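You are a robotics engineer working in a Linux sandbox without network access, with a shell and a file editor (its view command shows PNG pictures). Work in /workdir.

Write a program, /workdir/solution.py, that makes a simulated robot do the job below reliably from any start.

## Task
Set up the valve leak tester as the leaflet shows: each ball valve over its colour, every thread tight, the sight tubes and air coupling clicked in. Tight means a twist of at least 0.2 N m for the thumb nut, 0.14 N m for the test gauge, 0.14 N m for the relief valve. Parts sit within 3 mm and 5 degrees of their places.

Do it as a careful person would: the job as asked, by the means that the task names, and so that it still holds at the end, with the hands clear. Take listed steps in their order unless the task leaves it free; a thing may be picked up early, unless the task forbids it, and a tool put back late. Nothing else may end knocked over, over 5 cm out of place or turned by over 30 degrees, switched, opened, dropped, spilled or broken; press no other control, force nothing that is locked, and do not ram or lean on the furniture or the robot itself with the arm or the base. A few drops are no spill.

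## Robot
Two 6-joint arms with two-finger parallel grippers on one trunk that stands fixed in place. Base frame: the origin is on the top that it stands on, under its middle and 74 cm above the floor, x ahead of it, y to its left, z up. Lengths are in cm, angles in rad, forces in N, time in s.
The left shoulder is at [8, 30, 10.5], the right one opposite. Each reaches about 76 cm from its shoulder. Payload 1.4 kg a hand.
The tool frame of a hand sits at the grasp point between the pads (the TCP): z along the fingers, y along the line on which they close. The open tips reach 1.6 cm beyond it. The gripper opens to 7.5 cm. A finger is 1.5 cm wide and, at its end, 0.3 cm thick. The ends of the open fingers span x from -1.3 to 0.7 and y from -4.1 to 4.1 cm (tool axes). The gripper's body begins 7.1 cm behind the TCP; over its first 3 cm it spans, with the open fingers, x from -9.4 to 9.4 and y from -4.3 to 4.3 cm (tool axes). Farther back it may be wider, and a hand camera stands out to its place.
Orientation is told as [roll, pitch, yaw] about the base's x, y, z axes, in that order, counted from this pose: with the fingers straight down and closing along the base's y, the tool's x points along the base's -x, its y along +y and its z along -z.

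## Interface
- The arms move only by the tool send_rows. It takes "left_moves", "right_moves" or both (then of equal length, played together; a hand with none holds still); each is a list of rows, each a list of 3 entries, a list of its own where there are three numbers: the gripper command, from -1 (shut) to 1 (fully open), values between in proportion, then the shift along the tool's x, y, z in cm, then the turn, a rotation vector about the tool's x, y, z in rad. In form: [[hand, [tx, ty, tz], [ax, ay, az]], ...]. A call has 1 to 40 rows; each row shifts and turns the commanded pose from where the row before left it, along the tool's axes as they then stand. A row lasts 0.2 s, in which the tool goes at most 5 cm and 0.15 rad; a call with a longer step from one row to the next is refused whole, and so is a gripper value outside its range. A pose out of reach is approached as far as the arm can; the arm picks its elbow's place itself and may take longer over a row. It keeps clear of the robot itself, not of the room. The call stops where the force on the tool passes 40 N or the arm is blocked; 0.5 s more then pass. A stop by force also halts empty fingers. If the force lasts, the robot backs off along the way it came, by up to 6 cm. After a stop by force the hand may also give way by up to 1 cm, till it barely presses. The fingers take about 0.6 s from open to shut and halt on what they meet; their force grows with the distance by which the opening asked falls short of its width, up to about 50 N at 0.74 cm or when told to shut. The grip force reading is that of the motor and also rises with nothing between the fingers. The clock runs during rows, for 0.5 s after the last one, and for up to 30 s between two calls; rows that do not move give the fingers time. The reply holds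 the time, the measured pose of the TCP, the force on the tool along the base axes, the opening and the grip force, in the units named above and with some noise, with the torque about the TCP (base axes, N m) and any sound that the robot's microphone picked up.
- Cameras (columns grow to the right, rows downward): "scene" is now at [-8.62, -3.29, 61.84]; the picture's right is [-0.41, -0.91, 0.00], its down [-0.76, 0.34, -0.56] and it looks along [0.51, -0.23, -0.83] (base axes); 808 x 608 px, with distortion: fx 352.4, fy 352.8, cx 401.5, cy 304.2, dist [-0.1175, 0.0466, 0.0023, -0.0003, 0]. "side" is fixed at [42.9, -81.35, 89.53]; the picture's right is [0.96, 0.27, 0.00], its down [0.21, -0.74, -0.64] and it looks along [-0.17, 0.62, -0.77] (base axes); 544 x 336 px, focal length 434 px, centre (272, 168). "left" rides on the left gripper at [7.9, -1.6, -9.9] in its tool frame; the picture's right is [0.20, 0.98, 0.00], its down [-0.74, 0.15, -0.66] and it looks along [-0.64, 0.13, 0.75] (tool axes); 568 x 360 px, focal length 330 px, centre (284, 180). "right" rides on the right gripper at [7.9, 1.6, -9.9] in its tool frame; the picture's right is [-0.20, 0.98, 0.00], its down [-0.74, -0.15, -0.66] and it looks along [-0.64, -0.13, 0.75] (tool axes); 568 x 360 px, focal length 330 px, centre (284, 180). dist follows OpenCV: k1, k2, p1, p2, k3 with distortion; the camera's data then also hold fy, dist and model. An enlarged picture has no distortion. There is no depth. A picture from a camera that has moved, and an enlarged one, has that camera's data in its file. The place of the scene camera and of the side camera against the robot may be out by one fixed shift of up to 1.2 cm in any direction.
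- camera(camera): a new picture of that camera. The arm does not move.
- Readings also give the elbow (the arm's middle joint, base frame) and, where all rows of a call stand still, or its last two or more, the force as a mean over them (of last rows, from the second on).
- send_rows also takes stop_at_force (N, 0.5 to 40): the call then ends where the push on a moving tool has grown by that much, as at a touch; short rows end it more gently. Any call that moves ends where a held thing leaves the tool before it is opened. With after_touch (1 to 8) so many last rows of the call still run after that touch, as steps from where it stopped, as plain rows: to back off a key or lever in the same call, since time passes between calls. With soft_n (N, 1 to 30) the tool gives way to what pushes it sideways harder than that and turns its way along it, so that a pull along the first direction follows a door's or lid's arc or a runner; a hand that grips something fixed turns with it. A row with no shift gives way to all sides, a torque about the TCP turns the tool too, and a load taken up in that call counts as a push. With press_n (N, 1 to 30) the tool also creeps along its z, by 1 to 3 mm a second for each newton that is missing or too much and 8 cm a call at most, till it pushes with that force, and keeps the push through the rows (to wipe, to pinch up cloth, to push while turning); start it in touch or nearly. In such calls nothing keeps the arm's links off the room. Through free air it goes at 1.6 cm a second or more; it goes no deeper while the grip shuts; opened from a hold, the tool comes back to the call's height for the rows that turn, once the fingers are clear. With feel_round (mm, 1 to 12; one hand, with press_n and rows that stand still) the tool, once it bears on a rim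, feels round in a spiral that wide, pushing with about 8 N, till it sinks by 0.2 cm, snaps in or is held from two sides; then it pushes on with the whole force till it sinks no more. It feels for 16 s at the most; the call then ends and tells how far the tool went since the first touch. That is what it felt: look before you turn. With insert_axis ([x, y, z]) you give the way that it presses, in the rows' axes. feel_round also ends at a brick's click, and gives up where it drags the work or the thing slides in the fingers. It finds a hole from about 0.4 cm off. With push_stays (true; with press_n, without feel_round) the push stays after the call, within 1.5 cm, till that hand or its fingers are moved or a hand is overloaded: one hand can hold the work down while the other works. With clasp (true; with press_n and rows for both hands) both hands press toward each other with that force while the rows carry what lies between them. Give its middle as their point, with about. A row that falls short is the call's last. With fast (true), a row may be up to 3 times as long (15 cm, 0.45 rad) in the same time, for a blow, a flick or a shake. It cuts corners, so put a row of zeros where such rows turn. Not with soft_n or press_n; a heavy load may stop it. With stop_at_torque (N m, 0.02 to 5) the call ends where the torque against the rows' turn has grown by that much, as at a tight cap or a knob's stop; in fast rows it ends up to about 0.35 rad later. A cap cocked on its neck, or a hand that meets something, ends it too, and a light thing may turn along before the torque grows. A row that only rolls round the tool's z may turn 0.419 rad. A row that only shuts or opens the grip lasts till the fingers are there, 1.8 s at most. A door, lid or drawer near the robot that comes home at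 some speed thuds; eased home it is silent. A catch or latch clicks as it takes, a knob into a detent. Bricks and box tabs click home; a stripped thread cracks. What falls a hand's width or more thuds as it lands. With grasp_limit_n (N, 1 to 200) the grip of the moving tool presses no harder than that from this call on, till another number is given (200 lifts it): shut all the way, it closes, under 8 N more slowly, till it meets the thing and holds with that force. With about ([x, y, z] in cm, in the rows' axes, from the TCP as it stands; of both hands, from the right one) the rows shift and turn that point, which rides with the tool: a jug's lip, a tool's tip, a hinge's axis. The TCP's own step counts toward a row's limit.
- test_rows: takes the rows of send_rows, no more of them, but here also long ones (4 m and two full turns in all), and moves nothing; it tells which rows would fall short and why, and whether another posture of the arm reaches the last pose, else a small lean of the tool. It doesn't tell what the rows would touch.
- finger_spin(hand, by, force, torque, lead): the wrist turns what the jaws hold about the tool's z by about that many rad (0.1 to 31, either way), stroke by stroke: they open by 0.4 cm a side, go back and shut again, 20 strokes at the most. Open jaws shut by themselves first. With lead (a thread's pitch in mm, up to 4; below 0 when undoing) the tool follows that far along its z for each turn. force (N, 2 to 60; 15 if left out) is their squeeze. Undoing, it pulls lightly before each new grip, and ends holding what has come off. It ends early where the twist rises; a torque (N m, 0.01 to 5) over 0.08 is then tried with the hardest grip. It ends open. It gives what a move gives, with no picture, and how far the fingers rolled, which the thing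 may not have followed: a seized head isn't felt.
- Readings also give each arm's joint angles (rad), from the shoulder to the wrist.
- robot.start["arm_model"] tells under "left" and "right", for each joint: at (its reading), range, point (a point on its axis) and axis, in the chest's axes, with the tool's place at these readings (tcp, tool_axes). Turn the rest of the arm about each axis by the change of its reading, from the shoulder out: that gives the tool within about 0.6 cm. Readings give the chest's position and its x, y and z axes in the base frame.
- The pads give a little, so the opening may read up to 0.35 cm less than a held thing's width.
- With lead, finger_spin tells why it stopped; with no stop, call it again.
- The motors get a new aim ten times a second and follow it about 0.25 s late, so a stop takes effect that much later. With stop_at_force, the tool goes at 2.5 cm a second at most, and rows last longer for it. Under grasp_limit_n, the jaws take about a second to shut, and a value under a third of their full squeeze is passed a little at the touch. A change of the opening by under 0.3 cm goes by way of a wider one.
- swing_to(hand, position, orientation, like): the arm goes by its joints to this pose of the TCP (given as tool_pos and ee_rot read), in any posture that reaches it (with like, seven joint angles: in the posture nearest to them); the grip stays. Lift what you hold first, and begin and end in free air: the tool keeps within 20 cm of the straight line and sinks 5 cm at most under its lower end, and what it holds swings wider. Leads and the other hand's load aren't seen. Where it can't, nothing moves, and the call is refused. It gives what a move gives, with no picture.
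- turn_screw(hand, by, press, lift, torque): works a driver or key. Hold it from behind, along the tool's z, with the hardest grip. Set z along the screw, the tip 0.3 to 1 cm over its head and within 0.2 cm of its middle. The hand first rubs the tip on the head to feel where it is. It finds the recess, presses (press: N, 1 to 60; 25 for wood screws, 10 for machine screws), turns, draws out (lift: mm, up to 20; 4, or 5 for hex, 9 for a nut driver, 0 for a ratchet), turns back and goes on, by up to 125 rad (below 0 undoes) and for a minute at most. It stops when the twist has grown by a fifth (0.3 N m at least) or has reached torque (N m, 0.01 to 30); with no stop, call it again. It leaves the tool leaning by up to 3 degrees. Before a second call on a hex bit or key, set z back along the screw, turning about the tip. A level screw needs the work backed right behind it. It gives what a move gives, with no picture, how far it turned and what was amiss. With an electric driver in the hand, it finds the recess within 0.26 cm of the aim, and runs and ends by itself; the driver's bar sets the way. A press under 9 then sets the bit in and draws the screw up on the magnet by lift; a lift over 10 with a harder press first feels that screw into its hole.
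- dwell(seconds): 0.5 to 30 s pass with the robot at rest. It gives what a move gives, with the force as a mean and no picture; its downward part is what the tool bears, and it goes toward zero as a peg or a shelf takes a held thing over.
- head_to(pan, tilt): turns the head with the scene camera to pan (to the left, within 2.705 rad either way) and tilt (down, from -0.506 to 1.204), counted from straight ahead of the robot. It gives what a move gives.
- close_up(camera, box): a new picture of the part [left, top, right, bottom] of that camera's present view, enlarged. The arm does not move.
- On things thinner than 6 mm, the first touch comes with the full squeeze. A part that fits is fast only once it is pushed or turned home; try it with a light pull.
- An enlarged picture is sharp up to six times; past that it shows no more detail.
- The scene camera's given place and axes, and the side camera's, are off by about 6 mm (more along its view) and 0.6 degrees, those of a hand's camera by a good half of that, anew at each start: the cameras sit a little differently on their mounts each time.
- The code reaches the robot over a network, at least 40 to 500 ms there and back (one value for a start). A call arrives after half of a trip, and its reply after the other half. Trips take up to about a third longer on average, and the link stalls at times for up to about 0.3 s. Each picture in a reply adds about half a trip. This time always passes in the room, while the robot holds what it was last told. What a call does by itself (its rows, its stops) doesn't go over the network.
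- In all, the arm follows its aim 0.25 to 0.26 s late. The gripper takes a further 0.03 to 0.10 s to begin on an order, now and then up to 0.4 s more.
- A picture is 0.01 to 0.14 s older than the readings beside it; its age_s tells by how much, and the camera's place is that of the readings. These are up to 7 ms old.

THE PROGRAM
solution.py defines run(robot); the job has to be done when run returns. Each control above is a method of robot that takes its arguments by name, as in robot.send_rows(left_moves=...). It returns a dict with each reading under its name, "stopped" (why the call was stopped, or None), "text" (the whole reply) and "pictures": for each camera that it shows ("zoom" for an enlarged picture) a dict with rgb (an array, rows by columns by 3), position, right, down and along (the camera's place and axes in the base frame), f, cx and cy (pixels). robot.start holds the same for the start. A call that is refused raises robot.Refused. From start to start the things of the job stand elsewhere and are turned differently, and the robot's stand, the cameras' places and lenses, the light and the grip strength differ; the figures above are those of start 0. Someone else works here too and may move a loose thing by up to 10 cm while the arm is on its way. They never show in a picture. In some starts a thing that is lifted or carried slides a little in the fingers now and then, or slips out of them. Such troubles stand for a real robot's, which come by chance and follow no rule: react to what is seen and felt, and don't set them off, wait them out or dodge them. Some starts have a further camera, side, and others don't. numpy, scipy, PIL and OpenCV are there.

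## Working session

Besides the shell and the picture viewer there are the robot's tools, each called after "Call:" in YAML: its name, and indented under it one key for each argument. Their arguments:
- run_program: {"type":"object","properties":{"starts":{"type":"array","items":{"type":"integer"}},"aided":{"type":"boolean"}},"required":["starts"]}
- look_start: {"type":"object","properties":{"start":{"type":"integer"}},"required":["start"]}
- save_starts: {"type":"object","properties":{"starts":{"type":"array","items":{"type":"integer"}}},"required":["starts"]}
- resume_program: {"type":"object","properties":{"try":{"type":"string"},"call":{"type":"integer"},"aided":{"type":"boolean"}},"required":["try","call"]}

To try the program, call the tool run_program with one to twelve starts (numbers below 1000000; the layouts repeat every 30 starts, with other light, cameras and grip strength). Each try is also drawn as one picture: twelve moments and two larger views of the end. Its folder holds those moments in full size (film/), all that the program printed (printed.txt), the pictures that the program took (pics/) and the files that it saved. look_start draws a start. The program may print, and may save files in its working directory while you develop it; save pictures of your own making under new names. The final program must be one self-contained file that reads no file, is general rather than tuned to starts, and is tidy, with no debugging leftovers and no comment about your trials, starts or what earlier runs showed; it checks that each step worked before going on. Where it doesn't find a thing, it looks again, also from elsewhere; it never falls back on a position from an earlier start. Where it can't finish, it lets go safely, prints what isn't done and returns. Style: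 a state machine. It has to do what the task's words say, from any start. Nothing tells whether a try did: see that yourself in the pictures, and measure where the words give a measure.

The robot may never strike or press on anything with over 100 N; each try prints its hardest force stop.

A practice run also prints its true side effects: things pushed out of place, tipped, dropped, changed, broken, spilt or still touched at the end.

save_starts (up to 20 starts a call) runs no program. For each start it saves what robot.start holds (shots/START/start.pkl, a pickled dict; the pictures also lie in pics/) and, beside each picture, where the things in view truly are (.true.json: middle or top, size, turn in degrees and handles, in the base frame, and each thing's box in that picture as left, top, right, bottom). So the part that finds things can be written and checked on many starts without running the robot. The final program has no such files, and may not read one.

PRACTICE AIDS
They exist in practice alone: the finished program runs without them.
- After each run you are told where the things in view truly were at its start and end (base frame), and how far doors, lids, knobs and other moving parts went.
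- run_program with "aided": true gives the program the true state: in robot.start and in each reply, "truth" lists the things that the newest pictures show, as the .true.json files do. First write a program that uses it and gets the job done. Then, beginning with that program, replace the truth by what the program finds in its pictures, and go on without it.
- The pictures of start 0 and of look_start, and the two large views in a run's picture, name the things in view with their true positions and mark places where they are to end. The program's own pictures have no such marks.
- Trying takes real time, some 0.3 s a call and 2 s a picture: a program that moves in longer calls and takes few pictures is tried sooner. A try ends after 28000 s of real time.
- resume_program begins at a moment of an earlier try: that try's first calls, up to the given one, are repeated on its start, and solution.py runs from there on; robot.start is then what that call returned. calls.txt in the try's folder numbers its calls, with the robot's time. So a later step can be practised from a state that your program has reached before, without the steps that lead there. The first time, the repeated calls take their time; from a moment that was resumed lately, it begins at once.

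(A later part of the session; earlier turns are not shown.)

```bash
cd /workdir; cat src/e_world.py
```

```text
# ---------------------------------------------------------------- the filter

FIXED = (0, 0, 0, 0, 0, 0)
ROUGHLY_PLACED = (1., 1., .02, .002, .002, .1)
SEATED = (.03, .03, .02, .01, .01, 0)


class Node:
    """A thing or camera whose pose in its parent's frame is estimated."""

    def __init__(self, world, name, parent, local, doubt, shape=None):
        self.world, self.name, self.shape = world, name, shape
        self.slots = world.new_slots(6)
        self.put(parent, local, doubt)
        world.nodes.append(self)

    def put(self, parent, local, doubt):
        self.parent, self.local = parent, local
        self.world.forget(self.slots, doubt)

    def move_to(self, parent, pose, doubt):
        """Hangs the node on another parent; the pose is given in the base frame."""
        self.put(parent, inverse(parent.pose()) @ pose if parent else pose, doubt)

    def loosen(self, doubt):
        self.world.covariance[self.slots, self.slots] += np.square(doubt)

    def stepped(self):
        step = self.world.step[self.slots]
        return frame(self.local[:3, 3] + step[:3], rot(step[3:]) @ self.local[:3, :3])

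    def commit(self):
        self.local = self.stepped()

    def pose(self):
        return self.parent.pose() @ self.stepped() if self.parent else self.stepped()

    def place(self):
        return self.pose()[:3, 3]

    def family(self):
        return [self] + [member for node in self.world.nodes if node.parent is self for member in node.family()]

    def add_slopes(self, slopes, points, directions):
        """Adds how far points on this node go along the directions for a step of each unknown."""
        axes = self.parent.pose()[:3, :3] if self.parent else np.eye(3)
        slopes[:, self.slots] += np.c_[directions @ axes, np.cross(points - self.place(), directions) @ axes]
        if self.parent:
            self.parent.add_slopes(slopes, points, directions)


class Tool:
    """The true pose of the tool: the joint readings plus offset, sag, play and a passing error."""
    OFFSET = np.full(6, .035)
    SAG = np.array([0, .012, .008, .008, .008, 0])
    PLAY = np.array([.004, .002, .002, .002, .004, .004])
    PASSING = np.array([.002, .002, .002, .003, .003, .004])
    name, shape, parent = 'tool', None, None

    def __init__(self, world, kinematics, joints):
        self.world, self.kinematics = world, kinematics
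        self.slots = world.new_slots(24)
        world.forget(self.slots, np.r_[self.OFFSET, self.SAG, self.PLAY, self.PASSING])
        self.errors = np.zeros((4, 6))
        self.joints, self.sides, self.cache = joints, np.zeros(6), (None, None)
        world.nodes.append(self)

    def factors(self, joints, sides):
        sag = self.kinematics.weight_torques(joints) / [1, 5, 5, 2, 1, 1] - [0, 1.2, 1, 0, 0, 0]
        return np.array([np.ones(6), sag, sides, np.ones(6)])

    def set_joints(self, joints, sides):
        self.kept(np.exp(-np.abs(joints - self.joints).max() / .5 - np.abs(sides - self.sides) / 4))
        self.joints, self.sides, self.cache = joints, sides.copy(), (None, None)

    def kept(self, share):
        """Keeps a share of the passing error and makes room for a new one."""
        slots, covariance = self.slots[18:], self.world.covariance
        self.errors[3] *= share
        covariance[slots] *= np.reshape(share, (-1, 1))
        covariance[:, slots] *= share
        covariance[slots, slots] += (1 - np.square(share)) * self.PASSING ** 2
        self.cache = (None, None)

    def state(self):
        errors = self.errors + self.world.step[self.slots].reshape(4, 6)
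        if self.cache[0] != errors.tobytes():
            factors = self.factors(self.joints, self.sides)
            self.cache = errors.tobytes(), (*self.kinematics.chain(self.joints + (errors * factors).sum(0)), factors)
        return self.cache[1]

    def pose(self):
        return self.state()[0]

    def commit(self):
        self.errors += self.world.step[self.slots].reshape(4, 6)

    def joints_for(self, pose, sides):
        """The readings at which the tool truly has this pose."""
        true = self.kinematics.solve(pose)
        return true - (self.errors * self.factors(true, sides)).sum(0)

    def add_slopes(self, slopes, points, directions):
        _, origins, axes, factors = self.state()
        per_joint = (np.cross(points[:, None] - origins, directions[:, None]) * axes).sum(2)
        slopes[:, self.slots] += (per_joint[:, None] * factors).reshape(-1, 24)


def unhidden(screens, eye, points):
    shown = np.ones(len(points), bool)
    for shape, to_shape in screens:
        if shown.any():
            shown[shown] = ~shape.hides(apply(to_shape, eye), apply(to_shape, points[shown]))
    return shown


class Sight:
    """The edges and spots of one thing that a view should show."""

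    def __init__(self, view, thing, screens):
        self.view, self.thing = view, thing
        pose, camera = thing.pose(), view.eye.pose()
        eye = apply(inverse(pose), camera[:3, 3])
        edges, spots = thing.shape.edges_from(eye), thing.shape.spots
        points, sides = np.vstack([edges[:, :3], spots[:, :3]]), np.vstack([edges[:, 6:], spots[:, 3:6]])
        placed = apply(pose, points)
        seen = apply(inverse(camera), placed)
        pixels = view.pixels(seen)
        facing = ((eye - points) * sides).sum(1) >= 0
        shown = facing & (seen[:, 2] > 3) & view.contains(pixels)
        if view.eye.parent:
            shown &= seen[:, 1] < .4 * seen[:, 2]
        shown[shown] = unhidden(screens, camera[:3, 3], placed[shown])
        self.share = shown.sum() / facing.sum()
        self.edges, self.spots = edges[shown[:len(edges)]], spots[shown[len(edges):]]

    def edge_pixels(self):
        pose = self.thing.pose()
        pixels = self.view.project(apply(pose, self.edges[:, :3]))
        ahead = self.view.project(apply(pose, self.edges[:, :3] + .01 * self.edges[:, 3:6]))
        return pixels, unit(ahead - pixels)[:, ::-1] * [-1, 1]

    def spot_pixels(self):
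        return self.view.project(apply(self.thing.pose(), self.spots[:, :3])), self.spots[:, 6].astype(int)

    def slopes(self, local_points, normals):
        """How far the pixels of these points go along the normals for a step of each unknown."""
        points, camera = apply(self.thing.pose(), local_points), self.view.eye.pose()
        seen = apply(inverse(camera), points)
        directions = np.c_[np.broadcast_to(normals, (len(seen), 2)), -(normals * seen[:, :2]).sum(1) / seen[:, 2]]
        directions = directions * self.view.focal / seen[:, 2:] @ camera[:3, :3].T
        slopes = np.zeros((len(points), len(self.thing.world.step)))
        self.thing.add_slopes(slopes, points, directions)
        self.view.eye.add_slopes(slopes, points, -directions)
        return slopes

    def edge_match(self):
        return self.view.nearest_edges(*self.edge_pixels(), 1.2)[1] if len(self.edges) else np.zeros(0)

    def colour_match(self):
        return self.view.colour_at(*self.spot_pixels())


class World:
    """All estimated poses with their joint covariance."""

    def __init__(self):
        self.nodes, self.covariance, self.step = [], np.zeros((0, 0)), np.zeros(0)
        self.random = np.random.default_rng(0)

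    def new_slots(self, count):
        self.covariance, self.step = np.pad(self.covariance, (0, count)), np.pad(self.step, (0, count))
        return np.arange(len(self.step) - count, len(self.step))

    def forget(self, slots, doubt):
        self.covariance[slots], self.covariance[:, slots] = 0, 0
        self.covariance[slots, slots] = np.square(doubt)

    def screens(self, eye):
        """All that may hide something from a camera; the forearm is behind the hand's camera."""
        return [(node.shape, inverse(node.pose())) for node in self.nodes
                if node.shape and not (eye.parent and node.name == 'forearm')]

    def sights(self, view, things):
        screens = self.screens(view.eye)
        return [Sight(view, thing, screens) for thing in things if thing.shape]

    def rate(self, view, things):
        """How well edges and colours match as things stand, and how many edge points show."""
        sights = self.sights(view, things)
        edges = np.concatenate([sight.edge_match() for sight in sights])
        colours = np.concatenate([sight.colour_match() for sight in sights])
        return edges.mean() if len(edges) else 0., colours.mean() if len(colours) > 2 else 1., len(edges)

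    def solve(self, slopes, offsets, weights):
        """The most likely step for these offsets; returns the covariance that goes with it."""
        used = np.flatnonzero(np.abs(slopes).max(0) > 1e-6)
        part, spread = slopes[:, used], self.covariance[:, used]
        information = part.T @ (part * weights[:, None])
        gain = spread @ np.linalg.inv(np.eye(len(used)) + information @ spread[used])
        self.step = gain @ (part.T @ (weights * (offsets + part @ self.step[used])))
        covariance = self.covariance - gain @ information @ spread.T
        return (covariance + covariance.T) / 2

    def guesses(self, view, sights):
        """Steps that bring the things near their match, from a search as wide as the doubt."""
        edges = [sight.edge_pixels() for sight in sights]
        spots = [sight.spot_pixels() for sight in sights]
        pixels, normals = (np.concatenate(parts) for parts in zip(*edges))
        spot_pixels, colours = (np.concatenate(parts) for parts in zip(*spots))
        slopes = np.array([np.vstack([sight.slopes(getattr(sight, kind)[:, :3], axis)
                                      for kind in ('edges', 'spots') for sight in sights]) for axis in np.eye(2)])
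        values, vectors = np.linalg.eigh(self.covariance)
        samples = (vectors * np.sqrt(values.clip(0))) @ self.random.normal(size=(len(values), 40))
        moves = (slopes @ samples).T
        warps = moves - moves.mean(1, keepdims=True)
        reach = int(np.clip(3 * moves.mean(1).std(0).max() + 5, 6, 90))
        count = int(np.clip(2 * warps.var(), 1, 40))
        warps[0] = 0
        found = []
        for warp in warps[:count]:
            shift, score = view.best_shift(pixels + warp[:len(pixels)], normals, spot_pixels + warp[len(pixels):],
                                           colours, reach)
            found.append((score, (warp + shift).T.ravel()))
        steps = []
        for _, offsets in sorted(found, key=lambda pair: -pair[0])[:1 + count // 10]:
            self.step = np.zeros_like(self.step)
            self.solve(slopes.reshape(len(offsets), -1), offsets, np.full(len(offsets), 5 / len(offsets)))
            steps.append(self.step)
        return steps

    def refine(self, view, things):
        covariance = self.covariance
        for spreads in ((3, 2.2, 1.6), (1.3, 1.1, 1.)):
            sights = [sight for sight in self.sights(view, things) if len(sight.edges)]
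            for spread in spreads if sights else ():
                edges = [sight.edge_pixels() for sight in sights]
                slopes = np.vstack([sight.slopes(sight.edges[:, :3], edge[1]) for sight, edge in zip(sights, edges)])
                offsets, weights = view.nearest_edges(*(np.concatenate(parts) for parts in zip(*edges)), spread)
                covariance = self.solve(slopes, offsets, weights / spread ** 2 / (1 + len(weights) / 150))
        return covariance

    def fit(self, view, things, least=.55, keep=True, anew=False):
        """Fits the things to the view; returns the match, or 0 and changes nothing if it is poor.

        With anew, the first thing's former place was only a guess from this view, and counts for nothing.
        """
        sights = self.sights(view, things)
        if sum(len(sight.edges) for sight in sights) < 25:
            return 0.
        best = (0., None, None)
        for step in self.guesses(view, sights):
            self.step = step
            covariance = self.refine(view, things)
            edges, colours, count = self.rate(view, things)
            if count >= 25 and colours > .5 and edges > max(least, best[0]):
                best = (edges, self.step, covariance)
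        if best[0] and keep:
            _, self.step, covariance = best
            if anew:
                things[0].loosen((20, 20, 0, 0, 0, 0))
                covariance = self.refine(view, things)
            self.covariance = covariance
            for node in self.nodes:
                node.commit()
        self.step = np.zeros_like(self.step)
        return best[0]


def search(view, thing, centre, radius, cell=.4, turns=72):
    """Slides and turns a thing's colours over the bench; returns the best scores with their poses."""
    pose, members = thing.pose(), thing.family()
    groups = []
    for member in members:
        spots = member.shape.spots[member.shape.spots[:, 5] > .5]
        points = apply(inverse(pose) @ member.pose(), spots[:, :3]) + pose[2, 3] * UP
        groups.append((int(spots[0, 6]), points, 1 if member is thing else 1.5 / (len(members) - 1)))
    low, high = groups[0][1].min(0) - 2.2, groups[0][1].max(0) + 2.2
    rim = [(x, y, (low[2] + high[2]) / 4) for i, x in enumerate(np.linspace(low[0], high[0], 8))
           for j, y in enumerate(np.linspace(low[1], high[1], 4)) if i in (0, 7) or j in (0, 3)]
    groups.append((MAT, np.array(rim), 1))
    inner = int(radius / cell)
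    border = int(max(norm(group[1][:, :2]).max() for group in groups) / cell) + 2
    ticks = np.arange(-inner - border, inner + border + 1) * cell
    grid = np.dstack(np.meshgrid(ticks + centre[0], ticks + centre[1], indexing='ij'))
    layers = {}

    def layer(colour, height):
        if (colour, height) not in layers:
            pixels = view.project(np.dstack([grid, np.full(grid.shape[:2], height)])).astype(np.float32)
            flat = cv2.remap(view.colours[colour], pixels[..., 0], pixels[..., 1], cv2.INTER_LINEAR)
            layers[colour, height] = cv2.GaussianBlur(flat, (0, 0), .6)
        return layers[colour, height]

    size = 2 * inner + 1
    scores, yaws = np.zeros((size, size), np.float32), np.zeros((size, size))
    for yaw in np.arange(turns) * 2 * PI / turns:
        score = np.ones_like(scores)
        for colour, points, weight in groups:
            total = np.zeros_like(scores)
            for x, y, z in points @ rot_z(yaw).T:
                row, column = border + round(x / cell), border + round(y / cell)
                total += layer(colour, round(z * 2) / 2)[row:row + size, column:column + size]
            score *= (total / len(points)) ** weight
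        yaws[score > scores] = yaw
        scores = np.maximum(scores, score)
    found = []
    for _ in range(4):
        row, column = np.unravel_index(scores.argmax(), scores.shape)
        found.append((scores[row, column] ** (1 / sum(group[2] for group in groups)),
                      frame([*grid[row + border, column + border], pose[2, 3]], rot_z(yaws[row, column]))))
        cv2.circle(scores, (int(column), int(row)), int(2.6 / cell), 0, -1)
    return found
```

```bash
cd /workdir; cat src/f_arm.py
```

```text
# ---------------------------------------------------------------- the arm

FULL_OPENING = 7.5
FINGERTIP = 1.78
POST = np.array([(0, 0, 2, 5.5), (0, 0, 8, 5.2), (-1, 0, 13, 3), (-2.5, 0, 17, 3), (-4, 0, 21, 3), (-6, 0, 25, 3)])


class Setback(Exception):
    """A step did not work; the state machine decides what to do about it."""


def box_distance(points, low, high):
    outside = np.maximum(np.array(low) - points, points - np.array(high))
    return norm(outside.clip(0)) + outside.max(-1).clip(None, 0)


def between(start, end, share):
    turn = turn_of(start[:3, :3].T @ end[:3, :3])
    return frame(start[:3, 3] + share * (end[:3, 3] - start[:3, 3]), start[:3, :3] @ rot(share * turn))


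class Arm:
    """Moves the true tool pose.  Each joint is led by the amount that friction makes it lag."""
    JOINT_MARGIN = .05

    def __init__(self, robot, hand, world):
        self.robot, self.hand, self.kinematics = robot, hand, Kinematics(hand)
        self.reading = robot.start
        self.joints = self.kinematics.from_reading(self.read('joint angles'))
        self.given_mount = inverse(self.kinematics.forward(self.joints)) @ View.given_pose(robot.start['pictures'][hand])
        self.tool = Tool(world, self.kinematics, self.joints)
        self.camera = Node(world, 'hand camera', self.tool, self.given_mount, (.3, .3, .3, .005, .005, .005))
        self.fingers = {side: Node(world, 'finger', self.tool, frame(), FIXED, finger_shape(side)) for side in (-1, 1)}
        self.links = [Node(world, name, None, frame(), FIXED) for name in ('upper arm', 'forearm')]
        self.lag, self.sides = np.zeros(6), np.zeros(6)
        self.lag_scale = np.ones((2, 6))
        self.load, self.load_point = 0., np.zeros(3)
        self.aim, self.aim_known = self.joints, False
        self.width, self.rows, self.last_leg = FULL_OPENING, [], np.zeros(6)
        self.take(robot.start)

    def read(self, name):
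        return self.reading[f'{self.hand}_{name}']

    def take(self, reply):
        """Takes over the readings of a reply."""
        self.reading = reply
        self.joints = self.kinematics.from_reading(self.read('joint angles'))
        self.tool.set_joints(self.joints, self.sides)
        for side, finger in self.fingers.items():
            finger.put(self.tool, frame([0, side * self.read('opening') / 2, 0]), (0, .03, 0, 0, 0, 0))
        for link, balls in zip(self.links, self.balls(self.joints)):
            link.shape = Balls(balls)
        if self.aim_known:
            self.lag += self.aim - self.aim_for(self.joints)
        else:
            self.aim = self.aim_for(self.joints)
        self.planned = self.pose()
        return reply

    def pose(self):
        return self.tool.pose()

    def aim_for(self, joints):
        """The command that holds these joint angles against friction and the upward force on the tool."""
        return joints + self.lag - self.kinematics.yielding(joints, self.load, self.load_point)

    def balls(self, joints):
        """The room that the arm takes up, below and beyond its elbow."""
        tool, (base, shoulder, elbow, pitch, wrist, _), _ = self.kinematics.chain(joints)
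        hand = np.c_[apply(tool, [(-4, -6, -8), (-4, 0, -8), (-4, 6, -8), (-2, -3, -3), (-2, 3, -3), (7, 0, -11)]),
                     (4.5, 5, 4.5, 3.5, 3.5, 3.5)]
        return (np.vstack([np.linspace([*base[:2], 1, 4.6], [*shoulder, 5.3], 5), np.linspace([*shoulder, 4], [*elbow, 6.5], 9)]),
                np.vstack([np.linspace([*elbow, 7], [*pitch, 6], 8), np.linspace([*pitch, 6], [*wrist, 6], 3), hand]))

    def reaches(self, pose, margin=JOINT_MARGIN):
        return self.kinematics.margin(self.tool.joints_for(pose, np.zeros(6))) > margin

    def leaned(self, pose):
        """The pose, with the fingers leaning outward as little as brings it within reach."""
        bearing = self.kinematics.bearing(pose[:3, 3])
        for lean in np.arange(0, 1.2, .025):
            candidate = frame(pose[:3, 3], rot(-lean * rot_z(bearing)[:, 1]) @ pose[:3, :3])
            if self.reaches(candidate):
                return candidate
        raise Setback('a place is out of reach')

    def body_gap(self, pose, opening, balls):
        """The least distance of the gripper's body and camera from these balls."""
        points, half = apply(inverse(pose), balls[:, :3]), 3.2 + .83 * opening
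        body = box_distance(points, (-8.7, -half, -12), (.1, half, -5.7))
        camera = norm(points - [7.7, -1.9 * self.kinematics.side, -12]) - 1.3
        return (np.minimum(body, camera) - balls[:, 3]).min()

    def robot_gap(self, pose, opening):
        base, shoulder, elbow = self.kinematics.chain(self.tool.joints_for(pose, np.zeros(6)))[1][:3]
        own = np.vstack([np.linspace(base * [1, 1, 0], base + 3.7 * UP, 6), np.linspace(shoulder, elbow, 10)])
        return self.body_gap(pose, opening, np.vstack([np.c_[own, np.full(len(own), 5.15)], POST]))

    def finger_gap(self, pose, opening, points):
        points = apply(inverse(pose), points)
        return min(((points - [0, side * opening / 2, 0]) @ planes[:, :3].T + planes[:, 3]).max(1).min()
                   for side, finger in self.fingers.items() for planes in finger.shape.blocks)

    def usual_lag(self, joints):
        return np.array([6, 4 + 1.6 * abs(self.kinematics.weight_torques(joints)[1]), 14, 9, 6, 9]) / 1000

    def row(self, shift=(0, 0, 0), turn=(0, 0, 0)):
        return [float(2 * self.width / FULL_OPENING - 1), [float(x) for x in shift], [float(x) for x in turn]]

    def plan(self, poses, speed=1.):
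        """Queues the rows of one leg through these poses, starting and ending softly."""
        if not self.aim_known:
            self.regain_aim()
        stations, sides = [self.joints], self.sides
        for pose in poses:
            sides = np.clip(sides + (self.tool.joints_for(pose, sides) - stations[-1]) / .004, -1, 1)
            stations.append(self.tool.joints_for(pose, sides))
        stations = np.array(stations)
        if min(self.kinematics.margin(joints) for joints in stations[1:]) < 0:
            raise Setback('a place is out of reach')
        lengths = [0.]
        for start, end in zip(stations, stations[1:]):
            _, origins, axes = self.kinematics.chain((start + end) / 2)
            tool = self.kinematics.forward((start + end) / 2)[:3, 3]
            shift, turn = (end - start) @ np.cross(axes, tool - origins), (end - start) @ axes
            lengths.append(lengths[-1] + max(norm(shift) / 3.8, norm(turn) / .13, np.abs(end - start).max() / .16, 1e-6))
        count = 2
        while True:
            steps = speed * np.minimum(np.minimum(np.arange(1, count + 1) / 2.5, (np.arange(count, 0, -1) / 4) ** 1.5), 1)
            if steps.sum() >= lengths[-1]:
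                break
            count += 1
        for length in np.cumsum(steps) / steps.sum() * lengths[-1]:
            self.step_to(np.array([np.interp(length, lengths, column) for column in stations.T]))
        self.sides, self.last_leg, self.planned = sides, stations[-1] - stations[-2], poses[-1]

    def step_to(self, joints):
        change = joints - self.joints
        most = self.usual_lag(joints) * self.lag_scale[(change > 0).astype(int), range(6)]
        wanted = np.sign(change) * most - self.lag
        self.lag = self.lag + wanted * np.clip(20 * np.abs(change) / (np.abs(wanted) + 1e-9), 0, 1)
        start, end = self.kinematics.forward(self.aim), self.kinematics.forward(self.aim_for(joints))
        whole = inverse(start) @ end
        count = int(max(norm(whole[:3, 3]) / 4.9, norm(turn_of(whole[:3, :3])) / .147)) + 1
        for index in range(count):
            part = inverse(between(start, end, index / count)) @ between(start, end, (index + 1) / count)
            self.rows.append(self.row(part[:3, 3], turn_of(part[:3, :3])))
        self.joints, self.aim = joints, self.aim_for(joints)

    def plan_line(self, pose, speed=1., lean=False):
        count = int(norm(pose[:3, 3] - self.planned[:3, 3]) / 1.5) + 1
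        poses = [between(self.planned, pose, (index + 1) / count) for index in range(count)]
        self.plan([self.leaned(step) for step in poses] if lean else poses, speed)

    def send(self, **options):
        """Plays the queued rows and learns how far each joint lagged."""
        rows, self.rows = self.rows + [self.row()], []
        for first in range(0, len(rows), 40):
            reply = self.robot.send_rows(**{f'{self.hand}_moves': rows[first:first + 40]}, **options)
            if reply['stopped'] or any('out of reach' in key for key in reply):
                self.aim_known = False
                self.take(reply)
                return False
        self.take(reply)
        if self.aim_known:
            for joint in np.flatnonzero(np.abs(self.last_leg) > .004):
                way = int(self.last_leg[joint] > 0)
                seen = self.lag[joint] * (2 * way - 1) / self.usual_lag(self.joints)[joint]
                self.lag_scale[way, joint] += .4 * (np.clip(seen, .2, 2.2) - self.lag_scale[way, joint])
        self.last_leg = np.zeros(6)
        return True

    def go(self):
        if not self.send():
            raise Setback('the arm was stopped on its way')

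    def regain_aim(self):
        """After a touch the commanded pose is unknown; a swing to where the arm stands sets it anew."""
        self.aim = np.clip(self.aim_for(self.joints), Kinematics.LOW + .01, Kinematics.HIGH - .01)
        pose = self.kinematics.forward(self.aim)
        angles = Rotation.from_matrix(pose[:3, :3] @ FINGERS_DOWN).as_euler('xyz')
        reply = self.robot.swing_to(hand=self.hand, position=pose[:3, 3].tolist(), orientation=angles.tolist())
        self.aim_known = True
        self.take(reply)

    def miss(self, pose, point=(0, 0, FINGERTIP)):
        return apply(self.pose(), point) - apply(pose, point)

    def settle(self, pose, tolerance=.08, point=(0, 0, FINGERTIP)):
        """Corrects until a point of the tool is where the pose puts it."""
        for _ in range(3):
            if norm(self.miss(pose, point) * [1, 1, .5]) < tolerance:
                break
            self.plan([pose], .15)
            self.go()

    def set_width(self, width, **options):
        self.width, self.rows = width, []
        reply = self.robot.send_rows(**{f'{self.hand}_moves': [self.row()]}, **options)
        self.aim_known &= not reply['stopped']
        self.take(reply)
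        return self.read('opening')

    def plan_load(self, load, rows=4):
        """Queues rows that build up a downward push (or take up a weight, if below 0) where the tool stands."""
        if not self.aim_known:
            self.regain_aim()
        for self.load in np.linspace(self.load, load, rows + 1)[1:]:
            self.step_to(self.joints)

    def press(self, force, count, **options):
        """Lets the robot push straight down with a force for a number of rows."""
        down = self.pose()[:3, :3].T @ -UP
        reply = self.robot.send_rows(**{f'{self.hand}_moves': [self.row()] * count}, press_n=force,
                                     insert_axis=down.tolist(), **options)
        self.aim_known = False
        return self.take(reply)
```

```bash
cd /workdir; cat src/g_job.py
```

```text
# ---------------------------------------------------------------- the bench

POCKETS = [(x, y) for x in (-4.6, 0, 4.6) for y in (-2.3, 2.3)]
SQUARES = np.array([(x + .65, -2.83, -.9) for x in HOLES])


class Kind:
    """A kind of part and how it is held; heights are counted from its shoulder."""

    def __init__(self, shape, width, tips, top, lead_in, squeeze, spare=.7, torque=0., click=False, weight=0.):
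        self.shape, self.width, self.tips, self.top, self.lead_in = shape, width, tips, top, lead_in
        self.weight = weight
        self.squeeze, self.opening, self.torque, self.click = squeeze, width + 2 * spare, torque, click


KINDS = {'valve': Kind(lambda: valve_shape(ANY_VALVE), 1.3, .55, 1.7, 1.7, 25),
         'plate': Kind(plate_shape, 4.4, .15, 1.2, 3., 50, weight=2.3),
         'nut': Kind(nut_shape, 2.75, .45, 1.5, 1.8, 25, torque=.2),
         'gauge': Kind(gauge_shape, 4.2, 1.1, 2.8, 1.1, 25, torque=.14),
         'relief valve': Kind(relief_shape, 2.6, 1.3, 3.05, 1.1, 25, torque=.14),
         'coupling': Kind(coupling_shape, 1.7, .7, 2.45, 1.1, 30, click=True),
         'tube': Kind(tube_shape, 2.05, 3.2, 5.3, 1., 30, .55, click=True)}


class Part(Node):
    """A thing that has to go to a seat on the manifold."""

    def __init__(self, world, name, parent, local):
        self.kind = KINDS[name]
        super().__init__(world, name, parent, local, SEATED, self.kind.shape())
        self.colour = np.zeros(len(VALVE_COLOURS))


class Bench:
    """What is known of the things on the bench, and the means to look at them."""
    AWAY = np.array([-200, 0, 0])

    def __init__(self, robot):
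        self.robot, self.world = robot, World()
        self.mats, self.scene_given = {}, None
        self.scene_camera = Node(self.world, 'scene camera', None, frame(), FIXED)
        self.manifold = Node(self.world, 'manifold', None, frame(self.AWAY + BLOCK_TOP * UP), FIXED, manifold_shape())
        self.plate = Part(self.world, 'plate', None, frame(self.AWAY + 1.2 * UP))
        self.nuts = [Part(self.world, 'nut', None, frame(self.AWAY)) for _ in STUDS]
        self.trays = [self.new_tray('valve tray', (6.8, 4.4, 2.3), POCKETS, ['valve'] * 6),
                      self.new_tray('tube tray', (6.8, 4.4, 1.6), POCKETS, ['tube'] * 6),
                      self.new_tray('fitting tray', (6.6, 1.7, 1.7), [(-5, 0), (0, 0), (5, 0)],
                                    ['relief valve', 'gauge', 'coupling'])]
        self.parts = [node for node in self.world.nodes if isinstance(node, Part)]
        self.strip = np.zeros((6, len(VALVE_COLOURS)))
        view = self.view_of('scene', robot.start['pictures']['scene'])
        place = search(view, self.manifold, (30, 0), 55, .6, 36)[0][1][:3, 3]
        self.arm = Arm(robot, 'left' if place[1] > 0 else 'right', self.world)
        self.heading = self.arm.kinematics.bearing(place)
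        self.middle = self.arm.kinematics.around(self.heading, 15, 0)
        self.cells = self.middle + np.mgrid[-65:66, -65:66, 0:1].reshape(3, -1).T
        self.seen_bare, self.seen_covered = np.zeros((2, len(self.cells)), bool)
        self.walls = np.zeros((0, 3))

    def new_tray(self, name, size, pockets, parts):
        tray = Node(self.world, name, None, frame(self.AWAY + size[2] * UP), FIXED, tray_shape(*size, pockets))
        for pocket, part in zip(pockets, parts):
            Part(self.world, part, tray, frame([*pocket, 0]))
        return tray

    def view_of(self, camera, picture, whole=True):
        if whole and camera not in self.mats:
            colour = mat_colour(picture['rgb'])
            if colour is not None:
                self.mats[camera] = colour
        given = View.given_pose(picture)
        if camera == 'scene':
            if self.scene_given is None or np.abs(given - self.scene_given).max() > .02:
                self.scene_given = given
                self.scene_camera.put(None, given, (.8, .8, 1., .01, .01, .01))
            eye = self.scene_camera
        else:
            self.arm.tool.set_joints(self.arm.kinematics.solve(given @ inverse(self.arm.given_mount)), self.arm.sides)
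            eye = self.arm.camera
        return View(picture, self.mats.get(camera, self.mats['scene']), eye)

    def look(self, camera=None):
        camera = camera or self.arm.hand
        view = self.view_of(camera, self.robot.camera(camera=camera)['pictures'][camera])
        if camera == 'scene':
            self.note_cover(view)
        else:
            self.world.fit(view, list(self.arm.fingers.values()), .65)
        return view

    def look_closer(self, view, centre, size):
        """An enlarged picture of what lies within a size around a point."""
        camera = 'scene' if view.eye is self.scene_camera else self.arm.hand
        depth = apply(inverse(view.eye.pose()), centre)[2]
        half = np.minimum(view.size / view.size[0] * max(size * view.focal / depth, view.size[0] / 6), view.size) / 2
        middle = np.clip(view.project(centre), half, view.size - half)
        box = [int(value) for value in (*(middle - half), *(middle + half))]
        return self.view_of(camera, self.robot.close_up(camera=camera, box=box)['pictures']['zoom'], whole=False)

    def shown(self, view, points):
        return view.contains(view.project(points)) & unhidden(self.world.screens(view.eye), view.eye.place(), points)

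    def note_cover(self, view):
        """Notes where the scene camera sees the bare mat and where something else."""
        shown = self.shown(view, self.cells)
        bare = view.colour_at(view.project(self.cells[shown]), MAT) > .3
        self.seen_bare[shown] |= bare
        self.seen_covered[shown] |= ~bare

    def raise_walls(self):
        """Whatever covers the mat and is no known thing is taken to be as tall as a bin."""
        known = [node for node in self.world.nodes if node.shape and node.name != 'forearm']
        foreign = self.seen_covered & ~self.seen_bare & (norm(self.cells - self.arm.kinematics.base * [1, 1, 0]) > 14)
        foreign &= unhidden([(node.shape, inverse(node.pose())) for node in known], self.scene_camera.place(), self.cells)
        grid = cv2.morphologyEx(foreign.reshape(131, 131).astype(np.uint8), cv2.MORPH_OPEN, np.ones((7, 7)))
        cells = self.cells[grid.ravel() > 0]
        cells = cells[(cells[:, :2].round() % 2 == 0).all(1)]
        self.walls = np.vstack([cells + height * UP for height in (3, 8, 12)])

    def obstacles(self, skip=()):
        return np.vstack([apply(node.pose(), node.shape.bumps) for node in self.world.nodes
                          if node.shape and node.parent is not self.arm.tool and node not in skip])

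    def fit(self, view, thing, least=.6, anew=False):
        """Fits a thing and what sits on it, and notes the colours that show."""
        match = self.world.fit(view, thing.family(), least, anew=anew)
        if match and thing is self.manifold:
            self.read_strip(view)
        for valve in thing.family() if match else ():
            if valve.name == 'valve':
                pixels = self.world.sights(view, [valve])[0].spot_pixels()[0]
                valve.colour += [view.colour_at(pixels, colour).sum() / 16 for colour in VALVE_COLOURS]
        return match

    def read_strip(self, view):
        pose, eye = self.manifold.pose(), view.eye.place()
        for square, votes in zip(SQUARES, self.strip):
            points = apply(pose, square + np.mgrid[-1:2, 0:1, -1:2].reshape(3, -1).T * .25)
            fineness = unit(points[4] - eye) @ pose[:3, 1] * view.focal / norm(points[4] - eye)
            if fineness > 4 and self.shown(view, points).all():
                votes += [view.colour_at(view.project(points), colour).mean() for colour in VALVE_COLOURS]

    def spot(self, view, thing):
        """Searches a view for a loose thing and confirms it by its edges."""
        before, small = thing.local, thing.name == 'nut'
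        others = np.array([apply(part.pose(), 1.5 * UP) for part in self.parts if part not in thing.family()])
        thing.put(None, shifted(before, self.AWAY), FIXED)
        for score, pose in search(view, thing, self.middle, 55, .3 if small else .4, 1 if small else 72):
            ray = unit(apply(pose, 1.5 * UP) - view.eye.place())
            if score < .6 or small and norm(np.cross(others - view.eye.place(), ray)).min() < 2.2:
                continue
            thing.put(None, pose, ROUGHLY_PLACED)
            if self.world.sights(view, [thing])[0].share < (.6 if thing is self.manifold else .8 if thing is self.plate else .4):
                continue
            size = 2.6 * norm(thing.shape.spots[:, :2]).max() + 7
            close = self.look_closer(view, pose[:3, 3], size) if view.eye is self.scene_camera else view
            if thing is self.manifold:
                ways, matches = [pose, pose @ frame(axes=rot_z(PI))], []
                for way in ways:
                    thing.put(None, way, ROUGHLY_PLACED)
                    matches.append(self.world.fit(close, [thing], keep=False))
                thing.put(None, ways[np.argmax(matches)], ROUGHLY_PLACED)
            if self.fit(close, thing, .68, anew=True):
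                return True
        thing.put(None, before, ROUGHLY_PLACED)
        return False


# ---------------------------------------------------------------- ways and grips

YAWS = np.radians(np.arange(-110, 111, 10))
TILTS = (0, .15, -.15, .3, -.3, .45, -.45, .6, -.6, .75)


class Planner:
    """Chooses poses that keep the wide gripper clear of the robot and of the things."""

    def __init__(self, bench):
        self.bench, self.arm, self.kinematics = bench, bench.arm, bench.arm.kinematics

    def awkwardness(self, pose, opening, points):
        """A cost for standing here: high near the robot, near other things and near the joints' ends."""
        arm, walls = self.arm, self.bench.walls
        margin = self.kinematics.margin(arm.tool.joints_for(pose, np.zeros(6)))
        if margin < arm.JOINT_MARGIN + .01:
            return np.inf
        cost = 10 * max(.2 - margin, 0) + 4 * max(2.5 - arm.robot_gap(pose, opening), 0) ** 2
        points, walls = (some[norm(some[:, :2] - pose[:2, 3]) < 16] for some in (points, walls))
        if len(points):
            cost += 20 * max(.6 - arm.finger_gap(pose, opening, points), 0)
            cost += 5 * max(1.5 - arm.body_gap(pose, opening, np.c_[points, np.zeros(len(points))]), 0)
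        if len(walls):
            cost += max(1.5 - arm.body_gap(pose, opening, np.c_[walls, np.ones(len(walls))]), 0)
        return cost

    def stances(self, part, pose):
        """The poses that are the same to a part as this one, each with a cost."""
        if part.name == 'plate':
            return [(0, pose)]
        return [(.4 * abs(yaw), frame(pose[:3, 3], rot_z(self.kinematics.bearing(pose[:3, 3]) + yaw))) for yaw in YAWS]

    @staticmethod
    def grip(kind, tilt=0., offset=0., turn=0.):
        """The tool's pose in the frame of the part that it holds."""
        axes = rot_z(turn) @ rot_y(-tilt) @ FINGERS_DOWN
        height = kind.tips + .5 * abs(np.sin(tilt)) + .5 * np.cos(tilt)
        return frame(np.array([offset, 0, height]) - (FINGERTIP - .5) * axes[:, 2], axes)

    def best_stance(self, part, pose, grip, points, rise):
        best = (np.inf, None)
        for cost, stance in sorted(self.stances(part, pose), key=lambda option: option[0]):
            if cost < best[0]:
                cost += self.awkwardness(stance @ grip, part.kind.opening, points)
            if cost < best[0]:
                cost += .5 * self.awkwardness(shifted(stance @ grip, rise * UP), part.kind.opening, points)
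            if cost < best[0]:
                best = (cost, stance)
        return best

    def best_grip(self, part, seat):
        """A grip that serves both for taking and for placing a part, and the stance for taking it."""
        kind, points = part.kind, self.bench.obstacles(skip=[part])
        ways = product(TILTS, np.arange(-4, 5) * 1.8, (0, PI)) if part.name == 'plate' else product(TILTS, [0], [0])
        rise, best = max(kind.top - kind.tips, kind.lead_in) + .5, (np.inf, None, None)
        for cost, way in sorted((6 * abs(way[0]) + .1 * way[1] ** 2, way) for way in ways):
            if cost < best[0]:
                grip = self.grip(kind, *way)
                taking, stance = self.best_stance(part, part.pose(), grip, points, kind.top - kind.tips + .8)
                cost += taking + self.best_stance(part, seat, grip, points, rise)[0]
                if cost < best[0]:
                    best = (cost, grip, stance)
        if best[0] == np.inf:
            raise Setback(f'the {part.name} is out of reach')
        return best[1:]

    def vantage(self, points, facing=UP, yaw=0., width=FULL_OPENING):
        """A pose, with about this yaw, from which the hand's camera sees most of these points well."""
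        arm, kinematics, options = self.arm, self.kinematics, []
        bearings = kinematics.bearing(points.mean(0)) + np.linspace(-1.4, 1.4, 15)
        for bearing, distance, height, turn in product(bearings, range(12, 43, 5), (10.5, 14.5), YAWS[1::2]):
            pose = kinematics.pose(kinematics.around(bearing, distance, height), turn)
            camera = pose @ arm.camera.local
            seen, rays = apply(inverse(camera), points), camera[:3, 3] - points
            inside = (np.abs(seen[:, 0]) < .78 * seen[:, 2]) & (np.abs(seen[:, 1] + .08 * seen[:, 2]) < .4 * seen[:, 2])
            worth = inside * np.sqrt((16 * rays @ facing / norm(rays) ** 2).clip(0, 1))
            options.append((20 * (1 - worth.mean()) + 2 * abs(turn - yaw), pose, worth))
        obstacles, best = self.bench.obstacles(), (np.inf, None)
        for cost, pose, worth in sorted(options, key=lambda option: option[0]):
            if cost < best[0]:
                base = Balls(arm.balls(kinematics.solve(pose))[0])
                cost += 20 * (worth * base.hides(apply(pose, arm.camera.local[:3, 3]), points)).mean()
                best = min(best, (cost + 3 * self.awkwardness(pose, width, obstacles), pose), key=lambda option: option[0])
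        return best[1]

    def travel(self, pose, width=None, speed=1.):
        """Up, across at a height that clears everything on the way, and down."""
        arm, kinematics = self.arm, self.kinematics
        start, carried = arm.planned, [node for node in self.bench.parts if node.parent is arm.tool]
        ends = [(kinematics.bearing(end[:3, 3]), kinematics.distance(end[:3, 3])) for end in (start, pose)]
        track = np.array([kinematics.around(*polar, 0) for polar in np.linspace(*ends, 20)])
        points = self.bench.obstacles()
        near = norm(points[:, None, :2] - track[:, :2]).min(1) < (18 if self.bench.plate in carried else 6)
        hanging = max([FINGERTIP] + [part.local[2, 3] + min(part.kind.lead_in, 1.7) for part in carried])
        height = points[near, 2].max(initial=2) + 1.2 + hanging
        if start[2, 3] < height - .3:
            arm.plan_line(shifted(start, (height - start[2, 3]) * UP), speed, lean=True)
        arm.width = arm.width if width is None else width
        over = arm.leaned(shifted(pose, max(height - pose[2, 3], 0) * UP))
        arm.plan(self.way_across(arm.planned, over), speed)
        if over[2, 3] > pose[2, 3] + .01:
            arm.plan([arm.leaned(between(shifted(pose, (over[2, 3] - pose[2, 3]) * UP), pose, share))
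                      for share in (.25, .5, .75)] + [pose], .7 * speed)
        arm.go()

    def way_across(self, start, end):
        """Poses on a curve round the arm's base, bulging out or in where the hand would near the robot."""
        arm, kinematics = self.arm, self.kinematics
        first, last = kinematics.solve(start), kinematics.solve(end)
        count = int(np.abs(last - first).max() / .12) + 2
        opening = max(arm.width, arm.read('opening'))

        def gap(pose):
            own = arm.robot_gap(pose, opening)
            if self.bench.plate.parent is not arm.tool:
                return own
            rim = apply(pose @ self.bench.plate.local, self.bench.plate.shape.bumps)[:, :2]
            return min(own, norm(rim - kinematics.base[:2]).min() - 5.5, norm(rim).min() - 6)
        wanted = min(gap(start), gap(end), 2.)
        ways = []
        for bulge in (0, 3, -3, 6, -6, 9):
            poses = []
            for share in np.arange(1, count) / count:
                pose = kinematics.forward(first + share * (last - first))
                pose[2, 3] = start[2, 3] + share * (end[2, 3] - start[2, 3])
                outward = rot_z(kinematics.bearing(pose[:3, 3]))[:, 0]
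                poses.append(arm.leaned(shifted(pose, bulge * min(4 * share, 4 - 4 * share, 1) * outward)))
            ways.append((min(gap(pose) for pose in poses), poses))
            if ways[-1][0] > wanted - .3:
                break
        return max(ways, key=lambda way: way[0])[1] + [end]
```

```bash
cd /workdir; cat src/h_job.py; cat exp3.py; cat dev.py; cat off.py; cat build.py
```

```text
# ---------------------------------------------------------------- the job

class Job:
    def __init__(self, robot):
        self.bench = Bench(robot)
        self.robot, self.arm, self.world = robot, self.bench.arm, self.bench.world
        self.planner = Planner(self.bench)
        self.part = self.seat = self.stance = None

    def lookouts(self):
        """Pauses where the arm stands, and then at one place after the other round its base."""
        arm, kinematics = self.arm, self.arm.kinematics
        yield
        for turn in (1, -1, 0, 1.6, -1.6, .5, -.5):
            pose = kinematics.pose(kinematics.around(self.bench.heading + turn * kinematics.side, 22, 15))
            if self.planner.awkwardness(pose, arm.width, self.bench.obstacles()) < 4:
                self.planner.travel(pose)
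                yield

    def find(self, things):
        for _ in self.lookouts():
            for camera in (self.arm.hand, 'scene'):
                view = self.bench.look(camera)
                things = [thing for thing in things if not self.bench.spot(view, thing)]
                if not things:
                    return
        raise Setback(f'the {things[0].name} is not to be seen')

    def survey(self):
        bench = self.bench
        missing = [bench.manifold, bench.plate, *bench.trays, *bench.nuts]
        for _ in self.lookouts():
            view = bench.look('scene')
            missing = [thing for thing in missing if not bench.spot(view, thing)]
            if bench.manifold not in missing:
                break
        else:
            raise Setback('the manifold is not to be seen')
        bench.raise_walls()
        self.calibrate()
        if missing:
            self.find(missing)
            bench.raise_walls()
        self.read_colours()

    def see_manifold(self, points, facing=UP, yaw=0., width=FULL_OPENING):
        bench, pose = self.bench, self.bench.manifold.pose()
        self.planner.travel(self.planner.vantage(apply(pose, points), pose[:3, :3] @ facing, yaw, width), width)
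        view = bench.look()
        return bench.fit(view, bench.manifold, .65) or bench.spot(view, bench.manifold)

    def calibrate(self):
        points = self.bench.manifold.shape.spots[:, :3]
        views = ((points, 0, 7.5), (points[points[:, 0] < 3], 1.4, 4.5), (points[points[:, 0] > -3], -1.4, 2.))
        if sum(bool(self.see_manifold(some, UP, yaw, width)) for some, yaw, width in views) < 2:
            raise Setback('the hand camera does not see the manifold')

    def read_colours(self):
        for yaw in (0, 1.5, -1.5, .7, -.7):
            unread = self.bench.strip.max(1) < .7
            if not unread.any():
                break
            self.see_manifold(SQUARES[unread], np.array([0, -1., 0]), yaw)

    def check_loose(self, part):
        """Looks whether a part still stands where it was, and refines its place."""
        owner = part.parent or part
        owner.loosen((.1, .1, 0, 0, 0, .01))
        view = self.bench.look()
        return self.bench.fit(view, owner, .62) and self.world.rate(view, [part])[0] > .5

    def check_held(self):
        view = self.bench.look()
        self.part.loosen((.03, .01, .03, .005, .01, .003 * (self.part.name == 'plate')))
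        self.world.fit(view, [self.part])
        self.bench.fit(view, self.bench.manifold)
        return view

    def seat_pose(self):
        return self.bench.manifold.pose() @ frame(self.seat)

    def fetch(self):
        arm, part, kind = self.arm, self.part, self.part.kind
        if part.name == 'plate' and part.pose()[:3, 0] @ self.seat_pose()[:3, 0] < 0:
            part.local = part.local @ frame(axes=rot_z(PI))
        grip, stance = self.planner.best_grip(part, self.seat_pose())
        part.local = part.local @ inverse(part.pose()) @ stance
        self.planner.travel(shifted(part.pose() @ grip, (kind.top - kind.tips + .8) * UP), kind.opening)
        if not self.check_loose(part):
            raise Setback(f'the {part.name} has moved')
        arm.plan_line(shifted(part.pose() @ grip, (kind.top - kind.tips + .3) * UP), .5)
        arm.plan_line(part.pose() @ grip, .5)
        arm.go()
        self.check_loose(part)
        arm.settle(part.pose() @ grip, .15)
        opening = arm.set_width(0, grasp_limit_n=kind.squeeze)
        if not kind.width - .45 < opening < kind.width + .2:
            raise Setback(f'the fingers missed the {part.name}')
        local = inverse(arm.pose()) @ part.pose()
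        local[1, 3] = 0
        part.put(arm.tool, local, (.1, .03, .08, .015, .03, .015 * (part.name == 'plate')))
        arm.load_point = local[:3, 3]
        arm.plan_load(-kind.weight, 2)
        arm.plan_line(shifted(arm.pose(), (min(kind.lead_in, 1.7) + .8) * UP), .5, lean=True)
        arm.go()
        self.check_held()

    def tool_over_seat(self, height):
        """The tool's pose that stands the held part upright at a height over its seat."""
        return shifted(self.seat_pose() @ self.stance, height * UP) @ inverse(self.part.local)

    def carry(self):
        part, kind = self.part, self.part.kind
        _, stance = self.planner.best_stance(part, self.seat_pose(), inverse(part.local), self.bench.obstacles(), kind.lead_in + .5)
        self.stance = inverse(self.seat_pose()) @ stance
        self.planner.travel(self.arm.leaned(self.tool_over_seat(kind.lead_in + 1.2)), speed=.6 if part.name == 'plate' else 1)
        self.check_held()
        self.arm.plan_line(self.tool_over_seat(kind.lead_in + .35), .3)
        self.arm.go()
        self.check_held()
        self.arm.settle(self.tool_over_seat(kind.lead_in + .25), .12)

    def offset(self):
        return self.part.place() - self.seat_pose()[:3, 3]

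    def lower(self, height):
        self.arm.plan_line(self.tool_over_seat(height), .3)
        self.arm.go()
        return self.offset()[2] - height

    def release(self):
        arm, part = self.arm, self.part
        if arm.load:
            arm.plan_load(0, 2)
            arm.go()
        arm.set_width(part.kind.opening)
        part.put(self.bench.manifold, frame(self.seat) @ self.stance, (.1, .1, .1, .02, .02, 0))
        arm.plan_line(shifted(arm.pose(), (part.kind.top - part.kind.tips + 1) * UP), .6, lean=True)
        arm.go()
        self.bench.fit(self.bench.look(), self.bench.manifold)
@guarded
def run(robot):
    job=STATE['job']=Job(robot); b=job.bench; job.survey(); vs_truth(job); save(job,'cal')
    arm=job.arm; note('strip',b.strip.round(1).tolist()); valves=b.trays[0].family()[1:]; note([v.colour.round(1).tolist() for v in valves])
    for i in range(6):
        job.part=[v for v in valves if v.parent is b.trays[0] and v.colour.argmax()==b.strip[i].argmax()][0]; job.seat=[HOLES[i],0,0]
        job.fetch(); note('held',job.part.local[:3,3],job.part.local[:3,2]); job.carry(); note('off',job.offset())
        for h in (1.2,-.15): job.lower(h); note('off',job.offset())
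        job.release(); note('placed',job.part.local[:3,3],true_of('ball valve',job.part.place()))
    save(job,'valves')
    job.part=b.plate; job.seat=[0,0,FLANGE]
    job.fetch(); note('held',job.part.local[:3,3],job.part.local[:3,:3]); job.carry(); note('off',job.offset()); look_at(job,'plate'); save(job,'platehover')
    for h in (2.4,1.6,.8,-.15):
        m=job.lower(h); job.check_held(); note('off',job.offset(),true_of('clamp plate',job.part.place()))
        if m>.4: return
    job.release(); note('placed',job.part.local[:3,3],true_of('clamp plate',job.part.place())); save(job,'plate')
# ---- development wrapper: logging, overlays, checkpoints
import pickle, os, sys, time, json
np.set_printoptions(suppress=True,linewidth=220,precision=3)
LOG=open('log.txt','a'); STATE={'n':0,'job':None,'calls':0,'truth':[]}
def note(*a):
    j=STATE['job']; LOG.write(f"[{STATE['calls']} {j.arm.reading['clock'] if j and j.arm else 0:.0f}] "+' '.join(f'{x:.3f}' if isinstance(x,(float,np.floating)) else str(x) for x in a)+'\n'); LOG.flush()
class Spy:
    def __init__(s,r): s._r=r; s.start=r.start; s.Refused=r.Refused; STATE['truth']=r.start.get('truth',[])
    def __getattr__(s,k):
        f=getattr(s._r,k)
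        def g(**a):
            r=f(**a); STATE['calls']+=1
            if r.get('truth'): STATE['truth']=r['truth']
            if k not in('camera','close_up'):
                h=STATE['job'].arm.hand; rows=a.get(h+'_moves',[])
                extra=[l for l in r['text'].split('\n') if l and 'joints allow' not in l and not any(l.startswith(p) for p in ('clock','left_','right_','chest','head'))]
                note(' ',k,len(rows) or '',{x:(np.round(y,2).tolist() if isinstance(y,list) else y) for x,y in a.items() if x not in('left_moves','right_moves','hand','position','orientation')} or '','t',r.get('clock'),'F',r.get(h+'_contact_force'),'M',r.get(h+'_moment'),'o',r.get(h+'_opening'),r.get(h+'_gripper_force'),*extra)
            return r
        return g
_fit=World.fit
def fit(self,view,things,least=.55,keep=True,anew=False):
    before=[apply(inverse(view.eye.pose()),t.place()) for t in things[:1]]; t0=time.process_time()
    q=_fit(self,view,things,least,keep,anew); r=self.rate(view,things)
    if not q and keep and r[2]>=25 and STATE.get('dumps',0)<25 and STATE['job'] is not None:
        STATE['dumps']=STATE.get('dumps',0)+1; _P(open(f'fail_{view.no:03d}_{things[0].name[:5]}.pkl','wb')).dump((STATE['job'],view.picture,view.eye,view.mat,things))
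    d=view.eye.pose()[:3,:3]@(apply(inverse(view.eye.pose()),things[0].place())-before[0])
    (things[0].name=='finger' and q>.7) or note('fit',getattr(view,'no',''),things[0].name,len(things),round(q,2),'rate',np.round(r,2),'moved',np.round(d,2),f'{time.process_time()-t0:.1f}s')
    if not hasattr(view,'over'): view.over=cv2.resize(view.rgb[:,:,::-1],None,fx=2,fy=2,interpolation=cv2.INTER_CUBIC)
    if keep:
        for s in self.sights(view,things):
            for p in s.edge_pixels()[0]: cv2.circle(view.over,tuple(np.round(((p+.5)*2-.5)*16).astype(int)),12,(0,255,255) if q else (0,0,255),-1,cv2.LINE_AA,4)
        cv2.imwrite(f'v{view.no:03d}.jpg',view.over)
    return q
World.fit=fit
_view=View.__init__
def vinit(self,*a): _view(self,*a); self.picture=a[0]; self.no=STATE['n']; STATE['n']+=1
View.__init__=vinit
_send=Arm.send
def send(self,**o):
    goal=self.planned; q0=self.kinematics.from_reading(self.read('joint angles')); want=self.joints; l0=getattr(self,'l0',q0*0); l1=self.lag; ok=_send(self,**o); self.l0=self.lag; open('lag.txt','a').write(json.dumps([x.tolist() for x in (q0,want,self.joints,l0,l1,self.lag)])+'\n'); note('   miss',np.round(self.miss(goal),2),'deg',np.round(np.degrees(turn_of(self.pose()[:3,:3]@goal[:3,:3].T)),1),'lag',(self.lag*1000).round().astype(int),'at',np.round(self.pose()[:3,3],1)); return ok
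Arm.send=send
def vs_truth(job):
    names={'valve':'ball valve','plate':'clamp plate','nut':'thumb nut','gauge':'test gauge','relief valve':'relief valve','tube':'sight tube'}; o=[]
    for n in job.world.nodes:
        c=[np.array([*t['centre'][:2],t['foot_top_z'][1]]) for t in STATE['truth'] if t['name']==names.get(n.name)]
        if c:
            p=apply(n.pose(),[0,0,KINDS[n.name].top]); d=min((p-x for x in c),key=norm)
            if norm(d)<2.5: o.append(f'{n.name[:5]}{np.round(d,1).tolist()}')
    note('vs truth',*o)
class _P(pickle.Pickler):
    def persistent_id(s,o):
        if isinstance(o,Spy): return 'robot'
        if isinstance(o,Kind): return 'kind  '+[k for k,v in KINDS.items() if v is o][0]
        if isinstance(o,type) and globals().get(o.__name__) is o and o.__module__==__name__: return 'class '+o.__name__
def save(job,tag):
    _P(open(f"ck_{STATE['calls']}_{tag}.pkl",'wb')).dump((job,STATE['n'],STATE['calls'])); note('checkpoint',tag)
def restore(robot,path):
    u=pickle.Unpickler(open(path,'rb')); u.persistent_load=lambda k: robot if k=='robot' else KINDS[k[6:]] if k[:4]=='kind' else globals()[k[6:]]
    job,STATE['n'],STATE['calls']=u.load(); STATE['job']=job; return job
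_search=search
def search(view,thing,*a):
    t0=time.process_time(); f=_search(view,thing,*a); note('search',view.no,thing.name,[(round(float(q),2),p[:2,3].round(1).tolist()) for q,p in f if q>.4],f'{time.process_time()-t0:.1f}s'); return f
def true_of(name,p):
    c=[t for t in STATE['truth'] if t['name']==name]
    return min(c,key=lambda t:norm(np.array(t['centre'])-p)) if c else None
def guarded(f):
    def run(robot):
        import traceback
        try: f(Spy(robot))
        except Exception as e: note(traceback.format_exc()); print('ERR',repr(e))
    return run
def look_at(job,tag,size=10):
    v=job.bench.look(); z=job.bench.look_closer(v,job.part.place(),size); cv2.imwrite(f'z_{tag}.png',z.rgb[:,:,::-1])
# offline helpers: import build code + dev, load checkpoints and pictures
import build, json, cv2, numpy as np, pickle, os, sys, glob
os.chdir('/workdir/tmp')
exec(build.code); exec(open('/workdir/dev.py').read())
def pic(path):
    d=json.load(open(path[:-4]+'.json')); d['rgb']=cv2.imread(path)[:,:,::-1].copy(); return d
import glob,sys
parts=sorted(glob.glob('/workdir/src/[a-y]_*.py'))
code=''.join(open(p).read() for p in parts)
if __name__=='__main__':
    extra=''.join('\n\n'+open(f).read() for f in sys.argv[1:])
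    open('/workdir/solution.py','w').write(code+extra); print(len((code+extra).splitlines()),'lines')
```

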